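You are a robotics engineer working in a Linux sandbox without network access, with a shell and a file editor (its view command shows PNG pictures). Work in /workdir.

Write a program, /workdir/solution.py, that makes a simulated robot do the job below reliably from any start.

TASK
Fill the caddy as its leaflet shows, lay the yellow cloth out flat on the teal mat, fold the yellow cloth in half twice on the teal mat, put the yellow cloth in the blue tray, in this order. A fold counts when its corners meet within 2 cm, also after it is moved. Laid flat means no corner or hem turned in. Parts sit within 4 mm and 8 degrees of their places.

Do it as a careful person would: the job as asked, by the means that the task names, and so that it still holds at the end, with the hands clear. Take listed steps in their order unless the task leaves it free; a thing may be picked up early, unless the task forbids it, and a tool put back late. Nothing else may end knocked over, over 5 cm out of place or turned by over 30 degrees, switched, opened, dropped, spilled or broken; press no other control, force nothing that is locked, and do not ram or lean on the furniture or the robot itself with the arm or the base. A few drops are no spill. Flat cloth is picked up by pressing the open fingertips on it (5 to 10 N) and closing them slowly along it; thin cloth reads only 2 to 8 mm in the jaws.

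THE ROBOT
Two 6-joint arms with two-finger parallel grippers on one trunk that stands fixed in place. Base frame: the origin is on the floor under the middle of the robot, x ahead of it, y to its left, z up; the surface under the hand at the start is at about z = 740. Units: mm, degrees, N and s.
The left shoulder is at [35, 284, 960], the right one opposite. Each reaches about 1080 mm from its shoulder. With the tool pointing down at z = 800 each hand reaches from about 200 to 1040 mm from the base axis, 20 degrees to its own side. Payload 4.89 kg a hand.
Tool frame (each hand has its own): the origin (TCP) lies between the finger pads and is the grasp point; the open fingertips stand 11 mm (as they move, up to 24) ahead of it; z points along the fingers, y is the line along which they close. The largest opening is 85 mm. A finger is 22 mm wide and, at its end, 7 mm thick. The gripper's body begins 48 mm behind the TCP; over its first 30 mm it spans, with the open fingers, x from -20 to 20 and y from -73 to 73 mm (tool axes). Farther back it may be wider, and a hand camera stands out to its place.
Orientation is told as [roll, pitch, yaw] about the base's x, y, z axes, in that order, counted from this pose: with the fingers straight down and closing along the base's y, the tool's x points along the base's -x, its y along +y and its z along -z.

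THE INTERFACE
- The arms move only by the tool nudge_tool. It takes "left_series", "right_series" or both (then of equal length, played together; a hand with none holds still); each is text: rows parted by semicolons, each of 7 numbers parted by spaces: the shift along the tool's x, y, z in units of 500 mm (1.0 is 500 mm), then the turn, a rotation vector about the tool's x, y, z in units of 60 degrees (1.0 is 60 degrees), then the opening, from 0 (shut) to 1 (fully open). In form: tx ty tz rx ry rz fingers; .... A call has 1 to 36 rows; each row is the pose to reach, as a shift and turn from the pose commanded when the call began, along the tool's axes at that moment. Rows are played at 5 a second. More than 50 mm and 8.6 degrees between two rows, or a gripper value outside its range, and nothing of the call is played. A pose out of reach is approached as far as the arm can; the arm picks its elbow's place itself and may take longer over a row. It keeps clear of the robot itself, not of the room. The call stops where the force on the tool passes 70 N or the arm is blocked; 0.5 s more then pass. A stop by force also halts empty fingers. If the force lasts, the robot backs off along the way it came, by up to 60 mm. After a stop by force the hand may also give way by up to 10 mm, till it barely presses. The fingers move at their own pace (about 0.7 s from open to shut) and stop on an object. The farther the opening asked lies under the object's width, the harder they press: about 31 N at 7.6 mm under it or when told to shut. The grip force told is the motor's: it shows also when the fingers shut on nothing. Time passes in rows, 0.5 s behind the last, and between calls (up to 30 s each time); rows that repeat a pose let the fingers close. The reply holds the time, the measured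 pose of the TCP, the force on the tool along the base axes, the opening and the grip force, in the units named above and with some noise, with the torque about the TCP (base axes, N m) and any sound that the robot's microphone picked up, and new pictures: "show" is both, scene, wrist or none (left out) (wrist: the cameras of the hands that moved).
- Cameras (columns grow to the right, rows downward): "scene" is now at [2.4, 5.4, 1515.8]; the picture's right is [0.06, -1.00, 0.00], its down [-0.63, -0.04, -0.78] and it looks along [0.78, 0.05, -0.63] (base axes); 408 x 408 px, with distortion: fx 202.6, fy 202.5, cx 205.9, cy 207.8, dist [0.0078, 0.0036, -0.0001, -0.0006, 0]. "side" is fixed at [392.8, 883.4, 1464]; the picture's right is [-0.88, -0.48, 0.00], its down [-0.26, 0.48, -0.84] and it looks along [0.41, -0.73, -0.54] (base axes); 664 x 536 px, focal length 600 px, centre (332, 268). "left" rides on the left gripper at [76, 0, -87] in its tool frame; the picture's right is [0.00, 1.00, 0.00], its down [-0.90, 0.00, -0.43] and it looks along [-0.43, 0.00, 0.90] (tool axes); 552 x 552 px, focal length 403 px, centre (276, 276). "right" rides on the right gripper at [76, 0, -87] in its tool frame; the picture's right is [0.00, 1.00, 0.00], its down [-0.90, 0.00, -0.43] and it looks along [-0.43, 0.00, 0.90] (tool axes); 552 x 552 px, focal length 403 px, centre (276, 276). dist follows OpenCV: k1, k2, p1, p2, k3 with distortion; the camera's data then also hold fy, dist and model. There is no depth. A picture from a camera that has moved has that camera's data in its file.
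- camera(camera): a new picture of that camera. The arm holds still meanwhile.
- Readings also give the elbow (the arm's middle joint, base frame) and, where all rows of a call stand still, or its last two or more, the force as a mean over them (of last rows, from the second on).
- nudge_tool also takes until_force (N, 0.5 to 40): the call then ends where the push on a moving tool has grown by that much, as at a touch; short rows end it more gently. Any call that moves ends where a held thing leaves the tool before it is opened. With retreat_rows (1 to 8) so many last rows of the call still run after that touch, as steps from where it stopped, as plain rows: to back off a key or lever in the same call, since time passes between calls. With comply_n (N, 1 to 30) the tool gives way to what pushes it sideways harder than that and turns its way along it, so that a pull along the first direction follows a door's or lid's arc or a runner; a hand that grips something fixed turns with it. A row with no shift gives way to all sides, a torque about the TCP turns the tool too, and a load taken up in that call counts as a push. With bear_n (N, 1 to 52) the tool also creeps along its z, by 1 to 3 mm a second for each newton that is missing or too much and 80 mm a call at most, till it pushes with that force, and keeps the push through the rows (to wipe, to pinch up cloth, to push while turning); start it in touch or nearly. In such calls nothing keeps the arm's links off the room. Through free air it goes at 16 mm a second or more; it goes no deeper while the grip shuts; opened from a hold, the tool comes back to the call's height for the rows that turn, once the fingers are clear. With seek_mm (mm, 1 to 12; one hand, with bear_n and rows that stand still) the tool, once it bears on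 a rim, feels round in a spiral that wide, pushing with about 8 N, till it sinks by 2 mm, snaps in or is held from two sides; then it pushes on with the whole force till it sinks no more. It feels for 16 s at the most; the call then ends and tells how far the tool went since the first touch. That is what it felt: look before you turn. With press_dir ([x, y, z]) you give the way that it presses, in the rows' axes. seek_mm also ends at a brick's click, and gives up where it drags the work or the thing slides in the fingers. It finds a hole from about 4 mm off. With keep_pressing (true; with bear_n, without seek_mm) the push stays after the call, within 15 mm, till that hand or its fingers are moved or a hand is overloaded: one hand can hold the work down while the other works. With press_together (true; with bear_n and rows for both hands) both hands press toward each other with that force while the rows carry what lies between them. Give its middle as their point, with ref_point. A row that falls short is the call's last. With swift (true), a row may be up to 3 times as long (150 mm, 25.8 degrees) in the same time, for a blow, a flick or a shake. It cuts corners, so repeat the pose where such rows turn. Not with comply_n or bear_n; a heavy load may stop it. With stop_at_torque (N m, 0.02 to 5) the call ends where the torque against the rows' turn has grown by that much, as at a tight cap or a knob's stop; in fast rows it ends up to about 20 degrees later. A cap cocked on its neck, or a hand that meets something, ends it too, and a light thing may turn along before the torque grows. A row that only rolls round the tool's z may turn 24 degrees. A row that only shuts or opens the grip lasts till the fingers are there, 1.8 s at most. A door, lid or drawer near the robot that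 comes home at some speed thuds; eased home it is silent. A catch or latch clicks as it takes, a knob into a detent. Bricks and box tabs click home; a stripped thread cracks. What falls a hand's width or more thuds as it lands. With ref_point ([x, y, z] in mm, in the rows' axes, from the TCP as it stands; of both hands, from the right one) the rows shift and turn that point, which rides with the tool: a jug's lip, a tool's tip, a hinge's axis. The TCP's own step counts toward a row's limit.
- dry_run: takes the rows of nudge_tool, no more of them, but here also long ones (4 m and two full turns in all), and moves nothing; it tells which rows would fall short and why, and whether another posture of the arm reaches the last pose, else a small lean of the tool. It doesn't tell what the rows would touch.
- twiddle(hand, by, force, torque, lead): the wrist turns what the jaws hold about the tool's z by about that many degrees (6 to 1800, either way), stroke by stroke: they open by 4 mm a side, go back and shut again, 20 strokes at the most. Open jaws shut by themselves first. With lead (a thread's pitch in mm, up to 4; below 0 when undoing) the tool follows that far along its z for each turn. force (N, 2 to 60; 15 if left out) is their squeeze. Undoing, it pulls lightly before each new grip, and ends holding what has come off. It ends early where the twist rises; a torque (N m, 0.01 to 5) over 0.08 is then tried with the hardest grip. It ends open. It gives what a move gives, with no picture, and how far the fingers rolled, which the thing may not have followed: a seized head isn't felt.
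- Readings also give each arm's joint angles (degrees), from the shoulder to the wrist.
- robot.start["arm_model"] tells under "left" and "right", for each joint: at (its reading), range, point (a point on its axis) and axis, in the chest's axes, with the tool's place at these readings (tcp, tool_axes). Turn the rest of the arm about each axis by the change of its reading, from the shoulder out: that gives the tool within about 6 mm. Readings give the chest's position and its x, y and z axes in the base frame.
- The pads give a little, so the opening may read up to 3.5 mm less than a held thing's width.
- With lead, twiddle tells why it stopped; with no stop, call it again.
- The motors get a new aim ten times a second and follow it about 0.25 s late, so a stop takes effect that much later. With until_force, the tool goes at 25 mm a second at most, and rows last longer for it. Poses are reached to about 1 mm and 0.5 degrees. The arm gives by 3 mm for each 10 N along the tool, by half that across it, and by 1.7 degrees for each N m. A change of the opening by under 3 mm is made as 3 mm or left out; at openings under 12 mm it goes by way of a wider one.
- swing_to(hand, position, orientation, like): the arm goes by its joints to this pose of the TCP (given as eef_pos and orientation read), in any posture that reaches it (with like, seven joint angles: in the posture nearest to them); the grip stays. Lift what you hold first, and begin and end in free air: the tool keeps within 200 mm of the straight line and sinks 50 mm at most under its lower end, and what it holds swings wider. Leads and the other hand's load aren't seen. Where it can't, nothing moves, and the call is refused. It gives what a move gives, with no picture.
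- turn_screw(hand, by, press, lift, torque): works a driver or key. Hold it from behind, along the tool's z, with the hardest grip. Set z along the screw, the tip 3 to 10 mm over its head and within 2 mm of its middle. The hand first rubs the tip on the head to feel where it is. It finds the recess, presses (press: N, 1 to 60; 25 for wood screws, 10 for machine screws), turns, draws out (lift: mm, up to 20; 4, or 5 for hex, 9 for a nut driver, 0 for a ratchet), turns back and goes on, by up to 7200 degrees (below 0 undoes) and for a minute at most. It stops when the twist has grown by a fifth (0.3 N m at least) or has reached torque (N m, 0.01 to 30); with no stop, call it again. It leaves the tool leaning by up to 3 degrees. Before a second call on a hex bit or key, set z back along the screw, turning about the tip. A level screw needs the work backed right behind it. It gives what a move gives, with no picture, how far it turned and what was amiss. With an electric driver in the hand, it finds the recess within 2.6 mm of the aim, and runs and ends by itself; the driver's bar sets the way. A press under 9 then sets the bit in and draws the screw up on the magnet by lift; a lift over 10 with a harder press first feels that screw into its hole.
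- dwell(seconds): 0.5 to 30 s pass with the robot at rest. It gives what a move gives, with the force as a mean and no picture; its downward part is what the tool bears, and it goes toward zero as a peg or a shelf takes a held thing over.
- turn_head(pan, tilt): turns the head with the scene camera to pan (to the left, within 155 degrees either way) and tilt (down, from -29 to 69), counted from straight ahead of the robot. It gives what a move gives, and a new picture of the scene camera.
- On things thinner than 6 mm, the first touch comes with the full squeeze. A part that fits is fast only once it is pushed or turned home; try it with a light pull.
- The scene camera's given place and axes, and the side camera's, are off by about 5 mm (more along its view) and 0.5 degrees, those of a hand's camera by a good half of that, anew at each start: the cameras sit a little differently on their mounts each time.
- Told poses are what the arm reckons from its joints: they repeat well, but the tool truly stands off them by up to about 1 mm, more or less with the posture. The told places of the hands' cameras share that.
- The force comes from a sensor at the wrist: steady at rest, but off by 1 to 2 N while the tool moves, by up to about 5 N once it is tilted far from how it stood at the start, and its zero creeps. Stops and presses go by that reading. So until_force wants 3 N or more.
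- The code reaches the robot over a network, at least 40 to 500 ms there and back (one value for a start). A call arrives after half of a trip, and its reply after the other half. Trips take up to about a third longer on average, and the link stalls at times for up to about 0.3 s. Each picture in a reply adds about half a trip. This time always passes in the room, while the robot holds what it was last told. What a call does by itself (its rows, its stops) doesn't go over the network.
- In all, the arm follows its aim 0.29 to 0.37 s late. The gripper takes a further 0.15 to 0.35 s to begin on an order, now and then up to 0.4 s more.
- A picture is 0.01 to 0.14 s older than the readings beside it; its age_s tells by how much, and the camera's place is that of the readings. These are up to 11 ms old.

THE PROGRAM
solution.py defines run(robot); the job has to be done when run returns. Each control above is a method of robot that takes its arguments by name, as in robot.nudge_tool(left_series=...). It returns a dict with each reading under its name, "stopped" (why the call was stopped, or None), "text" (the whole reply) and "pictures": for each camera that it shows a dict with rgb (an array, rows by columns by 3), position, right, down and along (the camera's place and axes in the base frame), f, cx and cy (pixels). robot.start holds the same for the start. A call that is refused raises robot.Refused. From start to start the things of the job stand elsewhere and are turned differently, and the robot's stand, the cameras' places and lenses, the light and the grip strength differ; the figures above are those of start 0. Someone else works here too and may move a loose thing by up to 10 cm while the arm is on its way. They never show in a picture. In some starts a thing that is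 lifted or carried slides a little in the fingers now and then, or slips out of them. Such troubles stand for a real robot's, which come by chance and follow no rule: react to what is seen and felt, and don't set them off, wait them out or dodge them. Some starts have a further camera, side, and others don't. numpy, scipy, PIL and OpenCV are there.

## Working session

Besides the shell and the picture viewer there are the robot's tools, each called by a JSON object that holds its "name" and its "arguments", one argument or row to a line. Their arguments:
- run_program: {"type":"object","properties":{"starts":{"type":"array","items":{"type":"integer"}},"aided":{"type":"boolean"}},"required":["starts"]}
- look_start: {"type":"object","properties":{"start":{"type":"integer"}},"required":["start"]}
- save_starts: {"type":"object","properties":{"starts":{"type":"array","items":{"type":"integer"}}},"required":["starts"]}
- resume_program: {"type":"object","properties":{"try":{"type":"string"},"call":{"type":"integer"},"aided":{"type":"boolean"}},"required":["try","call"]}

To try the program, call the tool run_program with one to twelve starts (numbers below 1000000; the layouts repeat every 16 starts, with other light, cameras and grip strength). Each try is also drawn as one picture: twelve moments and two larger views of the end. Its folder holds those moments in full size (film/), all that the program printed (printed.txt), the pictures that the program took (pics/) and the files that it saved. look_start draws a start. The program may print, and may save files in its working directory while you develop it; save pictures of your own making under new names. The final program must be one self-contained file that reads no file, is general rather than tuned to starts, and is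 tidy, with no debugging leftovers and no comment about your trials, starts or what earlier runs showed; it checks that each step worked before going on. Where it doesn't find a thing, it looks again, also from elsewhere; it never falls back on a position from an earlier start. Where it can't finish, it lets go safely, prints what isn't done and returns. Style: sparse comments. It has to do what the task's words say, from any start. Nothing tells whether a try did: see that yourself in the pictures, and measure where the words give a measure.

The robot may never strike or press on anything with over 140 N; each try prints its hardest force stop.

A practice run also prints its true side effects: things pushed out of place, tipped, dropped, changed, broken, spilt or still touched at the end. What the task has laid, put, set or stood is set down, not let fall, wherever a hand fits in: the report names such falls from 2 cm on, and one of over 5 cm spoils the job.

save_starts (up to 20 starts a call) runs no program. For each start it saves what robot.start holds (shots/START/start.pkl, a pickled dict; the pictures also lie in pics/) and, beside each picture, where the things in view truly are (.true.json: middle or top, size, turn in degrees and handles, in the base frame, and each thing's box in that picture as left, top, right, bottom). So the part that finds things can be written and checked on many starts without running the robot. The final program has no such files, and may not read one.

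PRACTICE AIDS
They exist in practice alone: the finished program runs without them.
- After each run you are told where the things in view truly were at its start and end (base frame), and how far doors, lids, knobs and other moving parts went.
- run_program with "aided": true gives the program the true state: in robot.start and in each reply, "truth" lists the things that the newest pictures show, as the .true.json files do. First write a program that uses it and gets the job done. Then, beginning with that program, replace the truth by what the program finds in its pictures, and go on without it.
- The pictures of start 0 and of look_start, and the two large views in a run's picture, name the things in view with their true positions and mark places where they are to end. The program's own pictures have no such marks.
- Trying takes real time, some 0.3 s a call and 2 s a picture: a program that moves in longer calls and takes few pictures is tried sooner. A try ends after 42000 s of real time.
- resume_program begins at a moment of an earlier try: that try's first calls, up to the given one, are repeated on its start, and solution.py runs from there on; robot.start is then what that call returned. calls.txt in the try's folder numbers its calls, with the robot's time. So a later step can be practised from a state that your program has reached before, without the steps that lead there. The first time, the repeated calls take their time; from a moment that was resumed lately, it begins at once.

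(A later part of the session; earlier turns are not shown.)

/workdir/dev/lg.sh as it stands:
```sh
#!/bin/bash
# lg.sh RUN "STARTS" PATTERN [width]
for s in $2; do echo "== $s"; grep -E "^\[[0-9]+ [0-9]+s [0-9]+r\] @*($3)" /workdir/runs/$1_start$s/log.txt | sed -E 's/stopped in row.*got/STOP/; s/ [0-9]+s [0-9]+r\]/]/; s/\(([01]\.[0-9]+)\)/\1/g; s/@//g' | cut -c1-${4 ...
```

```bash
cd /workdir && ls && ls runs | tail -8 && bash dev/lg.sh 052 "3 6 12 15" 'CROWDED|DROPPED|found|bring|LOST' 130
```

```text
__pycache__
dev
out
pics
runs
shots
solution.py
src
start0
051_start14
051_start4
051_start8
051_start9
052_start12
052_start15
052_start3
052_start6
== 3
[37] found white cup False [675 351.1 741.6 0 ] | 
[49] CROWDED white cup [849.6 143.5] [875.8 88.5 741.6 198 ] | 
[49] bring white cup right False 17 30 20 [849.6 143.5 741.6 0 ] | 
[62] bring purple mould left True 0 378 348 [875.6 88.4 741.6 197.8] | 
[80] found white pot False [735.4 225.9 741.6 0 ] | 
[80] bring white pot left True 0 350 378 [735.4 225.9 741.6 0 ] | 
[97] found pink pot False [725.6 116.7 741.6 0 ] | 
[97] bring pink pot left True 9 350 378 [725.6 116.7 741.6 0 ] | 
[110] bring white cup left True 0 340 378 [841.8 49.9 741.6 0 ] | 
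[112] bring white cup left True 0 340 378 [769.8 20.3 741.6 0 ] | 
[125] bring pink cup left True 0 0 378 [886.3 304 741.6 0 ] | 
[138] bring white rod left True 0 40 408 [634.3 489.7 744.6 0 ] | 
[151] bring pink rod left True 0 10 388 [633.9 433.8 744.6 0 ] | 
== 6
[39] CROWDED white cup [934.4 246.5] [873.4 244.1 741.8 279.8] | 
[39] bring white cup left False 0 0 350 [934.4 246.5 741.8 0 ] | 
[51] bring purple mould left True 9 460 444 [873.6 244.9 741.8 280.4] | 
[68] found white pot False [724 64.8 741.8 0 ] | 
[68] bring white pot left True 0 340 414 [724 64.8 741.8 0 ] | 
[85] found pink pot False [906.1 111.5 741.8 0 ] | 
[85] bring pink pot left True 0 350 414 [906.1 111.5 741.8 0 ] | 
[98] bring white cup left True 0 350 394 [834.3 78.4 741.8 0 ] | 
[118] found white cup True [854.1 471 739.8 -5.6] | 
[120] found white cup True [854.3 471.2 739.8 354.3] | 
== 12
[39] CROWDED white pot [900.8 296.9] [864.1 256.6 742 129.5] | 
[39] bring white pot left False 0 40 350 [900.8 296.9 742 0 ] | 
[51] bring purple mould left True 0 310 293 [864.4 256.7 742 129.7] | 
[75] DROPPED white pot [828.7 165.8] -94.85 | 
[77] found white pot True [826.3 184 742 265.9] | 
[79] found white pot True [826.3 183.9 742 266.1] | 
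[79] bring up white pot left [825.2 167.5 767.8 266.1 -45 0 ] [730.7 149.8 742 ] 240.0 | 
[90] bring white pot left True 0 350 443 [730.7 149.8 742 0 ] | 
[117] DROPPED pink pot [770.4 247.8] -97.38 | 
[119] found pink pot True [778.5 259.5 742 264.5] | 
[121] found pink pot True [778.2 259.6 742 264.5] | 
[121] bring up pink pot left [776.6 243.3 767.8 264.5 -45 0 ] [690.8 69.8 742 ] 340.0 | 
[132] bring pink pot left True 9 340 333 [690.8 69.8 742 0 ] | 
[145] bring white cup left True 0 350 423 [637.8 193.4 742 0 ] | 
[158] bring pink cup left True 0 0 343 [758.4 345.9 742 0 ] | 
[171] bring white rod left True 0 40 383 [677.9 506.8 745 0 ] | 
[184] bring pink rod left True 0 20 373 [675.1 450.8 745 0 ] | 
== 15
[39] CROWDED white pot [901.2 255.7] [952.7 239.3 741.7 243.8] | 
[39] bring white pot left False 0 340 0 [901.2 255.7 741.7 0 ] | 
[51] bring purple mould left True 0 424 379 [950.4 239 741.7 243.8] | 
[74] DROPPED white pot [731.6 335.1] 100.41 | 
[76] found white pot True [731.9 318 741.7 98.8] | 
[78] found white pot True [731.9 318.3 741.7 99.6] | 
[78] bring up white pot left [729.2 334.5 767.4 99.6 -45 0 ] [690.3 69.9 741.7] 340.0 | 
[89] bring white pot left True 0 340 389 [690.3 69.9 741.7 0 ] | 
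[113] DROPPED pink pot [739.5 349.8] 98.98 | 
[115] found pink pot True [743.5 334.3 741.7 98 ] | 
[117] found pink pot True [743.5 334.6 741.7 98 ] | 
[117] bring up pink pot left [741.3 350.9 767.4 98 -45 0 ] [690.3 69.9 741.7] 340.0 | 
[128] bring pink pot left True 0 340 389 [690.3 69.9 741.7 0 ] | 
[141] bring white cup left True 0 350 379 [747.1 197.8 741.7 0 ] | 
[154] bring pink cup left True 9 0 379 [838.3 293.9 741.7 0 ] | 
[167] bring white rod left True 0 20 439 [625.7 501.9 744.7 0 ] | 
[180] bring pink rod left True 0 20 419 [635.5 446.9 744.7 0 ] | 
```

```bash
cd /workdir && wc -l src/*.py && cat src/e_caddy.py
```

```text
   134 src/a_base.py
   338 src/b_view.py
   131 src/c_rig.py
   211 src/d_bench.py
   491 src/e_caddy.py
   110 src/f_outline.py
   205 src/g_fingers.py
   415 src/h_cloth.py
    19 src/i_run.py
  2054 total

# ---------------------------------------------------------------- filling the caddy

class Part:
    """A part of the set: how it looks, how it is held and where it belongs in the caddy."""

    # width in the jaws, squeeze, height of the hold, how far ahead of the TCP the hold lies, height, radius
    SIZES = {"mould": (46.0, 5.0, 11.5, 17.0, 16.0, 25.0), "pot": (41.5, 5.0, 32.0, 7.0, 41.0, 21.0),
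             "cup": (55.0, 16.0, 52.0, 7.0, 62.0, 28.0), "rod": (9.0, 7.0, 92.0, 10.0, 110.0, 5.0)}

    def __init__(self, kind, colour):
        self.kind, self.colour, self.name = kind, colour, f"{colour} {kind}"
        self.width, self.squeeze, self.hold, self.ahead, self.height, self.radius = self.SIZES[kind]
        self.opening, self.lift = self.width + 19, 58 if kind == "rod" else 26
        self.likeness = {"white cup": 0.55, "pink cup": 0.72}.get(self.name, 0.7)
        self.where, self.seated, self.fallen = None, False, False
        if kind == "mould":
            self.shape, self.seat, self.rim = MOULD, at(MOULD_SEAT, CADDY_FLOOR), 6.0
            self.columns = np.array([(x, 0, self.height, self.radius) for x in (-28, 0, 28)])
            self.foot = oblong(102, 47, 0, 24)
        else:
            x, y, _, _, top = RINGS[kind]
            self.shape = None if kind == "rod" else {"pot": pot_shape, "cup": cup_shape}[kind](colour)
            self.seat, self.rim = np.array([SIDES[colour] * x, y, CADDY_FLOOR]), min(top - CADDY_FLOOR, 30)
            self.columns = np.array([(0, 0, self.height, self.radius)])
            self.foot = circle(self.radius, 0, 14)

    def way_round(self, view, where):
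        return by_wells(view, where)[1] if self.kind == "mould" else where

    def grasp(self, where, yaw, lean):
        axes = axes_of(pose_of((0, 0, 0), yaw, lean))
        hold = self.hold + (11 * abs(np.sin(np.radians(lean))) if self.kind == "mould" else 0)
        return pose_of(where[:3] + hold * UP - self.ahead * axes[:, 2], yaw, lean)

    def lying_grasp(self, where, lean):
        """For the part on its side: the grasp that comes from its top end, and where its foot and axis are."""
        length, foot, top = ROUND[self.kind]
        yaw, tilt = where[3] + 180 * (lean > 0), np.degrees(np.arccos((top - foot) / length))
        lying = np.r_[placed([-length / 2, 0, foot], where), yaw, tilt * left_of(toward(where[3]))]
        grasp = backed(pose_of(placed(self.hold * UP, lying), yaw, lean), self.ahead)
        lowest = grasp[2] + (gripper_blocks(self.width)[0] @ axes_of(grasp)[2]).min()
        return shifted(grasp, max(0.0, where[2] + 0.5 - lowest) * UP), lying, lean - np.sign(lean) * tilt


class Hold:
    """How a part sits in a hand."""

    def __init__(self, rig, hand, part, where):
        self.rig, self.hand, self.part = rig, hand, part
        self.take(where)
        self.foot[1] = 0.0
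        self.lean = self.pose_for(where, 0.0)[4]

    def take(self, where):
        pose = self.rig.pose(self.hand)
        self.foot = (where[:3] - pose[:3]) @ axes_of(pose)
        self.axes = axes_of(pose).T @ tilt_of(where) @ spin(where[3])

    def where(self):
        pose = self.rig.pose(self.hand)
        axes = axes_of(pose) @ self.axes
        tilt = np.degrees(np.cross(UP, axes[:, 2]))
        return np.r_[pose[:3] + axes_of(pose) @ self.foot, heading(axes[:, 0]), tilt[:2]]

    def pose_for(self, goal, yaw):
        """The tool pose that stands the part upright at the goal."""
        axes = spin(goal[3] if self.part.kind == "mould" else yaw) @ self.axes.T
        return pose_with(goal[:3] - axes @ self.foot, axes)

    def load(self):
        """Points of the part in tool axes, with room for it to slide down."""
        return np.vstack([self.part.foot + z * UP for z in (-10, min(self.part.height, 30))]) @ self.axes.T + self.foot

    def lost(self):
        return self.rig.reply[self.hand + "_gripper_force"] < 0.8

    def measure(self, view, touched=False):
        """Finds where the part has slid to in the fingers. After a touch it has stood on the rim or in the seat."""
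        part, expected, yaw = self.part, self.where(), self.rig.pose(self.hand)[3]
        shape = held_shape(part.kind, self.rig.gap(self.hand))
        ahead, aside = (np.r_[toward(yaw + a), 0, 0, 0, 0] for a in (0, 90))
        swing = np.roll(aside, 4) - np.radians(part.hold) * ahead
        sway = np.roll(ahead, 4) + np.radians(part.hold) * aside
        twist = [YAW] * (part.kind == "mould")
        enough = 0.6 if twist else 0.85
        where = shape.fit([view], expected, [X, Y] + twist, (7, 4, 2))
        best = (shape.support(view, where)[0] * (norm(where[:2] - expected[:2]) < 2), where)
        free = [(0.1 if touched else 8) * Z, (5 if twist else 1) * ahead, 0.7 * aside,
                (2 if touched else 0.7) * swing, 2 * sway]
        starts = itertools.product((0, part.rim) if touched else (0, 6, 12, 18), (0, 4, -4, 9, -9), (0, 4, -4))
        for drop, a, b in sorted(starts, key=lambda s: min(s[0], 18) / 3 + abs(s[1]) + abs(s[2])):
            if best[0] < enough:
                where = shape.fit([view], expected - drop * Z + a * swing + b * sway, free + twist, (12, 7, 4, 2), firm=2.0)
                best = max(best, (shape.support(view, where)[0] - 0.01 * (abs(a) + abs(b)), where), key=lambda pair: pair[0])
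        note("hold", round(best[0], 2), np.r_[own_axes(best[1], expected), (best[1] - expected)[2:]])
        if best[0] > enough - 0.15:
            self.take(best[1])


class Filler:
    """Puts the parts into the caddy in the leaflet's order."""

    LEANS = (0, 9, -9, 17, -17, 25, -25, 33, -33)

    def __init__(self, bench):
        self.bench, self.rig = bench, bench.rig

    def run(self, views):
        bench = self.bench
        bench.park("right")
        for part in bench.parts:
            if part.kind != "rod":
                part.where = self.spot(part, views, bench.mat[:2], 300)
        self.find_block()
        for part in bench.parts:
            if part.where is None:
                self.find(part)
        for part in bench.parts:
            for _ in range(12):
                fallen = next((p for p in bench.parts if p.fallen), None)
                if fallen is not None:
                    self.stand_up(fallen)
                elif not part.seated:
                    self.bring(part)
            if not part.seated:
                raise Trouble(f"the {part.name} is not in its place")

    def seat_of(self, part):
        caddy = self.bench.caddy
        where = placed(part.seat, caddy)
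        return stand(where, where[2], caddy[3])

    # -- seeing the parts

    def open_ground(self, part, ground):
        """Which of these points a loose part can be at."""
        free = (np.abs(own_axes(ground, self.bench.caddy)) > (120, 90)).any(-1)
        free |= np.linalg.norm(ground - part.where[:2], axis=-1) < 20 if part.where is not None else False
        return free & (np.abs(own_axes(ground, self.bench.mat)[..., 0]) < MAT_SIDE / 2 + 45)

    def spot(self, part, views, xy, span):
        """Where the pictures show this loose part, or None."""
        bench, allowed = self.bench, functools.partial(self.open_ground, part)
        for view in views:
            where = bench.spot(part.shape, view, xy, span, part.likeness, 0.55, allowed, bench.ground(xy))
            if where is not None:
                where = stand(where, bench.ground(where), where[3])
                return part.way_round(view, part.shape.fit([view], where, reaches=(5, 3, 2)))
        return None

    def spot_fallen(self, part, view, xy):
        """Where the picture shows this part on its side, or None."""
        bench, best = self.bench, (0.0, None)

        def allowed(ground):
            taken = [np.linalg.norm(ground - c[:2], axis=-1) < c[3] + part.radius / 2 for c in bench.columns(part)]
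            return self.open_ground(part, ground) & ~np.any(taken, 0)

        for found, score in lying_shape(part.kind, part.colour).candidates([view], at(xy, bench.table), 220, allowed):
            for way, along in itertools.product((0, 180) if part.kind == "cup" else (0,), (0, 7, -7)) if score > 0.5 else ():
                where = stand(found[:2] + along * toward(found[3]), bench.ground(found), found[3] + way)
                eye = heading([view.place[2] - where[2] - part.radius, own_axes(view.place, where)[1]])
                shape = lying_shape(part.kind, part.colour, eye)
                where = shape.fit([view], where, reaches=(12, 7, 4, 2))
                support, seen = shape.support(view, where)
                if support > 0.75 and seen > 0.7:
                    best = max(best, (support * seen + score / 2, where), key=lambda pair: pair[0])
        note("fallen", best)
        return best[1]

    def spot_on_caddy(self, part):
        """Where a part has come down on the caddy, perhaps aslant on a ring, or None."""
        bench, shape = self.bench, part.shape
        bench.park("right")
        views = [bench.look("left", part.where[:2], 270, roll) for roll in (0, -100)]
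        best = (0.6, None)
        for rise in (CADDY_FLOOR, 18, 24):
            for where, score in shape.candidates(views, at(part.where, bench.table + rise), 110, count=2):
                if score > part.likeness:
                    where = shape.fit(views, where, shape.free + [Z, TILT_X, TILT_Y], (12, 7, 4, 2), firm=0.3)
                    best = max(best, (min(shape.support(view, where)[0] for view in views), where), key=lambda pair: pair[0])
        note("astray", best)
        if best[1] is None or best[1][2] < bench.table + CADDY_FLOOR / 2:
            return None
        return part.way_round(views[0], best[1])

    def spot_rods(self, view, xy, span):
        """Finds the block and which rod stands in which of its holes."""
        bench = self.bench
        block = bench.spot(BLOCK, view, xy, span, 0.7)
        if block is None:
            return None
        bench.block = block
        holes = [stand(placed([x, 0, 0], block), bench.table + 5) for x in (-28, 28)]
        waiting = [part for part in bench.parts if part.kind == "rod" and not part.seated]
        for part in waiting:
            shares = [view.shows("pink" if part.colour == "pink" else "pale", placed(np.outer(range(33, 52, 2), UP), hole))
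                      for hole in holes]
            k = int(np.argmax([share for share, _ in shares]))
            part.where = holes[k] if shares[k][0] > 0.6 else None
        return block

    def find_block(self):
        bench = self.bench
        first = bench.on_mat(-150, 310)[:2] if bench.block is None else bench.block[:2]
        bench.search("rod block", lambda view, xy: self.spot_rods(view, xy, 200), first)

    def find(self, part):
        """Looks for a loose part, which may have fallen over."""
        bench, last, where = self.bench, part.where, None
        if part.kind == "rod" and not part.fallen:
            self.find_block()
            where = part.where
        elif not part.fallen and last is not None and (np.abs(own_axes(last, bench.caddy)) < (170, 140)).all():
            where = self.spot_on_caddy(part)

        def finder(view, xy):
            standing = None if part.kind == "rod" else self.spot(part, [view], xy, 220)
            part.fallen = standing is None and part.kind in ROUND
            return self.spot_fallen(part, view, xy) if part.fallen else standing

        first = next(place[:2] for place in (last, bench.block if part.kind == "rod" else bench.mat) if place is not None)
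        part.where = bench.search(part.name, finder, first) if where is None else where
        note("found", part.name, part.fallen, part.where[:4])

    def refresh(self, view, xy):
        """Takes note of loose parts that this picture shows somewhere else."""
        for part in self.bench.parts:
            if part.kind != "rod" and not part.seated and part.where is not None and norm(part.where[:2] - xy) < 220:
                if part.where[2] > self.bench.ground(part.where) + 3:
                    where = part.shape.fit([view], part.where, reaches=(7, 4, 2))
                    where = where if part.shape.support(view, where)[0] > 0.55 else None
                else:
                    where = self.spot(part, [view], part.where[:2], 115)
                if where is not None:
                    part.where = where

    # -- planning

    def holds(self, hand, part, where, lean, rise, gap):
        """The yaws from which this hand can hold the part there, with a cost for each."""
        arm, found = self.rig.arms[hand], {}
        for yaw in (0, 180) if part.kind == "mould" else range(0, 360, 10):
            pose = part.grasp(where, where[3] + yaw, lean)
            if arm.reaches(pose, shifted(pose, rise * UP), backed(pose, 60)):
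                room = self.bench.clearance([pose, backed(pose, 25)], gap, part).min()
                if room > 3:
                    spare, roll = arm.solve(pose)
                    found[yaw] = abs(roll) / 60 + max(0, 16 - room) / 3 + max(0, 25 - spare) / 10
                    if part.kind == "rod" and where is not part.where:
                        # From this side the rod's foot is seen against the bare plate.
                        found[yaw] += max(0, abs(wrap(yaw - 270)) - 30) / 15
        return found

    def plan(self, hand, part, goals):
        """How this hand can take the part to one of the goals: the goal, the lean and both yaws."""
        best = (np.inf, None)
        for lean in self.LEANS:
            picks = self.holds(hand, part, part.where, lean, part.lift + 14, part.opening) if abs(lean) / 8 < best[0] else {}
            for goal in goals if picks else ():
                puts = self.holds(hand, part, goal, lean, part.rim + 24, part.width + 12)
                for a, b in itertools.product(picks, puts):
                    cost = picks[a] + puts[b] + abs(lean) / 8
                    if cost < best[0] and (a == b or part.kind != "mould"):
                        best = (cost, (goal, lean, part.where[3] + a, goal[3] + b))
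        return best[1]

    def plan_upright(self, part, goals):
        """How a fallen part can be stood at one of the goals: the hand, the grasp, how it lies, the goal and the yaw."""
        ways = [0]
        if part.kind == "rod":
            # Its ends look alike; most likely its top fell away from the block.
            ways = sorted((0, 180), key=lambda way: toward(part.where[3] + way) @ (self.bench.block - part.where)[:2])
        # Half of the turn on either side of upright keeps the wrist well off the table.
        for way, lean, hand in itertools.product(ways, (-45, -40, -50, 45, 40, 50), HANDS):
            grasp, lying, upright = part.lying_grasp(part.where + way * YAW, lean)
            path = [grasp, backed(grasp, 30), backed(grasp, 60), shifted(grasp, part.hold * UP)]
            if self.rig.arms[hand].reaches(*path) and self.bench.clearance(path, part.opening, part).min() > 3:
                for goal in goals:
                    puts = self.holds(hand, part, goal, upright, part.rim + 24, part.width + 12)
                    if puts:
                        return hand, grasp, lying, goal, goal[3] + min(puts, key=puts.get)
        raise Trouble(f"the {part.name} has fallen where it cannot be stood up")

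    def halfway(self, part):
        """Free spots on the mat, nearest to the left arm first, to set a part down at."""
        bench = self.bench
        columns = bench.columns(part)
        spots = [bench.on_mat(x, y, MAT_HEIGHT) for x in range(-130, 131, 20) for y in range(-130, 131, 20)]
        room = [min(45, (np.linalg.norm(columns[:, :2] - s[:2], axis=1) - columns[:, 3]).min() - part.foot[:, 0].max())
                for s in spots]
        base = self.rig.arms["left"].base[:2]
        order = sorted(range(len(spots)), key=lambda k: max(norm(spots[k][:2] - base), 820) - 4 * room[k])
        return [stand(spots[k], spots[k][2], yaw) for k in order[:6] for yaw in ((0, 90) if part.kind == "mould" else (0,))]

    # -- handling

    def bring(self, part):
        """One try at taking the part to its seat or nearer to it, or else at moving a part that crowds it."""
        bench = self.bench
        crowd = [p for p in bench.parts if p is not part and p.kind != "rod" and not p.seated
                 and norm(p.where[:2] - part.where[:2]) < 130]
        crowd.sort(key=lambda p: norm(p.where[:2] - part.where[:2]))
        tries = [(part, hand, True) for hand in HANDS]
        tries += [(p, hand, False) for p in [part] * (part.kind != "rod") + crowd for hand in HANDS[::-1]]
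        for moved, hand, to_seat in tries:
            plan = self.plan(hand, moved, [self.seat_of(part)] if to_seat else self.halfway(moved))
            if plan:
                break
        else:
            raise Trouble(f"the {part.name} is out of reach")
        goal, lean, pick_yaw, put_yaw = plan
        note("bring", moved.name, hand, to_seat, lean, round(pick_yaw), round(put_yaw), moved.where[:4].round(1))
        bench.park(other(hand))
        hold = self.pick(hand, moved, pick_yaw, lean)
        if hold is not None:
            self.put(hold, goal, put_yaw, to_seat)

    def stand_up(self, part):
        """One try at standing a fallen part on the mat, or a rod in its seat, once it has stopped rolling."""
        bench, was, to_seat = self.bench, part.where, part.kind == "rod"
        self.find(part)
        if part.fallen and norm(part.where[:2] - was[:2]) < 4:
            hand, grasp, lying, goal, yaw = self.plan_upright(part, [self.seat_of(part)] if to_seat else self.halfway(part))
            note("bring up", part.name, hand, grasp, goal[:3], yaw)
            bench.park(other(hand))
            bench.travel(hand, backed(grasp, 60), part.opening)
            hold = self.seize(hand, part, grasp, lying, part.hold)
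            if hold is not None:
                part.fallen = False
                self.put(hold, goal, yaw, to_seat)

    def pick(self, hand, part, yaw, lean):
        """Takes the part up; returns the hold, or None if it has to be planned anew."""
        bench, rig = self.bench, self.rig
        was = part.where
        bench.travel(hand, backed(part.grasp(was, yaw, lean), 60), WIDE, settle=2)
        view = rig.view(hand)
        if part.kind == "rod":
            seen = self.spot_rods(view, bench.block[:2], 115) is not None and part.where is not None
        else:
            self.refresh(view, was[:2])
            seen = part.where is not was
        if not seen:
            part.where = was
            self.find(part)
            return None
        if part.kind == "mould":
            yaw += wrap(part.where[3] - was[3])
        grasp = part.grasp(part.where, yaw, lean)
        note("seen", (part.where - was)[:4].round(1))
        if norm(part.where[:2] - was[:2]) > 12 or abs(wrap(yaw - rig.pose(hand)[3])) > 15 or \
                bench.clearance([grasp], part.opening, part)[0] < 1:
            return None
        where = part.where if part.kind == "mould" else stand(part.where, part.where[2], yaw)
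        return self.seize(hand, part, grasp, where, part.lift)

    def seize(self, hand, part, grasp, where, lift):
        """Closes on the part and lifts it; returns the hold, or None if the fingers met something on the way."""
        rig = self.rig
        rig.go(hand, backed(grasp, 45), gap=part.opening, settle=2)
        if rig.go(hand, grasp, step=5, settle=1, until_force=6):
            note("stopped", rig.reply["stopped"])
            rig.go(hand, backed(grasp, 60))
            return None
        for _ in range(3):
            if not rig.grip({hand: part.width - part.squeeze}, rows=3):
                break
        note("gripped", rig.gap(hand), rig.reply[hand + "_gripper_force"], rig.reply["stopped"])
        hold = self.bench.holds[hand] = Hold(rig, hand, part, where)
        rig.go(hand, shifted(rig.pose(hand), lift * UP), step=10)
        note("lifted", rig.gap(hand), rig.reply[hand + "_gripper_force"], rig.reply["stopped"])
        return hold

    def let_go(self):
        """Sets a held part down on whatever is under it."""
        rig = self.rig
        while self.bench.holds:
            hand, hold = self.bench.holds.popitem()
            rig.go(hand, shifted(rig.pose(hand), (self.bench.table - hold.where()[2]) * UP), step=5, until_force=4)
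            rig.grip({hand: hold.part.opening}, rows=1)
            rig.go(hand, backed(rig.pose(hand), 70), step=15)

    def carry(self, hold, goal):
        """Takes the hand to the goal; tells whether the part is still in it."""
        for _ in range(4):
            if hold.lost() or not self.bench.travel(hold.hand, goal, step=24, settle=2):
                break
            note("stopped", self.rig.reply["stopped"])
        return not hold.lost()

    def put(self, hold, goal, yaw, to_seat):
        """Carries the held part to the goal and sets it down there, or on the mat if it will not go in."""
        bench, rig, hand, part = self.bench, self.rig, hold.hand, hold.part
        touches, sought = 0, False
        for attempt in range(10):
            if to_seat and attempt >= (9 if part.kind == "rod" else 5):
                goal, yaw, to_seat = self.replan(hold)
            rim = part.rim if to_seat else 0.0
            aside = at(toward(yaw) * 12 * (part.kind == "rod"), rim + 24)
            if not self.carry(hold, shifted(hold.pose_for(goal, yaw), aside)):
                break
            view = rig.view(hand)
            note("carried", rig.gap(hand), rig.reply[hand + "_gripper_force"])
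            if hold.lean > -35:
                hold.measure(view, touches > 0)
            if to_seat and not self.caddy_in(view, part, yaw) and not sought:
                note("CADDY MOVED")
                sought = True
                bench.find_caddy([hand])
                self.move_caddy(bench.caddy)
                goal, yaw, to_seat = self.replan(hold, self.seat_of(part))
                continue
            goal = self.seat_of(part) if to_seat else goal
            down = hold.pose_for(goal, yaw)
            left = self.lower(hold, down, rim)
            if hold.lost() or not to_seat or left < (rim - 10 if touches and part.kind == "rod" else min(6, rim / 2 + 1)):
                break
            hold.take(hold.where() - (left - rim) * Z)
            touches += 1
        del bench.holds[hand]
        if hold.lost():
            note("LOST", hold.where())
            part.where = stand(hold.where(), bench.ground(hold.where()))
            self.find(part)
            return
        rig.grip({hand: part.width + 12}, rows=1)
        rig.go(hand, backed(rig.pose(hand), 30), backed(rig.pose(hand), 65), step=15, settle=2)
        part.where = goal
        if to_seat:
            self.confirm(rig.view(hand), part)

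    def replan(self, hold, seat=None):
        """Where the part can be set down as it is held: the goal, the yaw, and whether that is its seat."""
        part = hold.part
        for goal in [seat] * (seat is not None) + (self.halfway(part) if part.kind != "rod" else []):
            yaws = self.holds(hold.hand, part, goal, hold.lean, part.rim + 24, part.width + 12)
            yaws = {goal[3] + yaw: cost for yaw, cost in yaws.items()
                    if abs(wrap(hold.pose_for(goal, goal[3] + yaw)[3] - goal[3] - yaw)) < 90}
            if yaws:
                return goal, min(yaws, key=yaws.get), goal is seat
        raise Trouble(f"there is no place to set the {part.name} down")

    def lower(self, hold, down, rim):
        """Lowers the part till it bears; returns how far it stopped short."""
        rig, hand = self.rig, hold.hand
        rod = hold.part.kind == "rod"
        rig.go(hand, shifted(down, (rim + 14) * UP), shifted(down, (rim + 6) * UP), step=10, settle=2)
        rig.go(hand, shifted(down, -14 * UP), step=3, until_force=7 if rod else 3)
        note("down", (rig.pose(hand) - down)[:3].round(1), rig.force(hand))
        if rod and rig.pose(hand)[2] - down[2] > rim - 5 and not hold.lost():
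            rig.grip({hand: rig.gaps[hand]}, bear_n=7, seek_mm=3, press_dir=list(-UP @ axes_of(down)))
            note("seek", (rig.pose(hand) - down)[:3].round(1), rig.reply["stopped"])
        return rig.pose(hand)[2] - down[2]

    def confirm(self, view, part):
        """Checks that the part sits in its seat; if not, finds where it is."""
        self.move_caddy(CADDY.fit([view], self.bench.caddy, reaches=(4, 2), firm=1.0))
        seat = self.seat_of(part)
        if part.kind == "rod":
            share = view.shows("pink" if part.colour == "pink" else "pale", placed(np.outer(range(45, 100, 3), UP), seat))[0]
            part.seated, where = share > 0.8, seat
            note("confirm", round(share, 2))
        else:
            if part.kind == "mould":
                match, where = by_wells(view, seat)
                seen = match > 0.3
            else:
                where = part.shape.fit([view], seat, reaches=(12, 7, 4, 2))
                seen = part.shape.support(view, where)[0] > 0.5
            part.seated = seen and norm(where[:2] - seat[:2]) < 3.2 and abs(wrap(where[3] - seat[3])) < 6
            note("confirm", seen, (where - seat)[:4])
        part.where = seat if part.seated else where

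    def caddy_in(self, view, part, yaw):
        """Measures the caddy anew; tells whether the picture shows the part's seat where it should be."""
        caddy = CADDY.fit([view], self.bench.caddy, reaches=(9, 5, 3, 2))
        seat = placed(part.seat, caddy)
        shape, where = (CADDY, caddy) if part.kind == "mould" else (ring_shape(part.kind), stand(seat, seat[2], yaw))
        note("caddy", (caddy - self.bench.caddy)[:4].round(2), np.round(shape.support(view, where), 2))
        if shape.support(view, where)[0] < 0.55:
            return False
        self.move_caddy(caddy)
        return True

    def move_caddy(self, caddy):
        self.bench.caddy = caddy
        for part in self.bench.parts:
            if part.seated:
                part.where = self.seat_of(part)
```

```bash
cd /workdir && sed -n '/\[98\]/,$p' runs/052_start6/log.txt | cut -c1-220 | head -40; ls runs/052_start6; ls runs/052_start6/pics | tail -12; cat runs/052_start6/printed.txt | tail
```

```text
calls.txt
film
film.png
log.txt
pics
printed.txt
solution.py
truth.jsonl
137_left.json
137_left.png
139_left.json
139_left.png
142_left.json
142_left.png
144_left.json
144_left.png
146_left.json
146_left.png
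148_left.json
148_left.png
                    ~~~~~~~~~~~~~~~~~^^^^^^^^^^^^^^^^^^^^^^^^^^^^^^^^^^^^^^^^^^^^^^^^^^^^^^^^^^^^^^^
  File "solution.py", line 1098, in plan_upright
    raise Trouble(f"the {part.name} has fallen where it cannot be stood up")
<run_path>.Trouble: the white cup has fallen where it cannot be stood up
```

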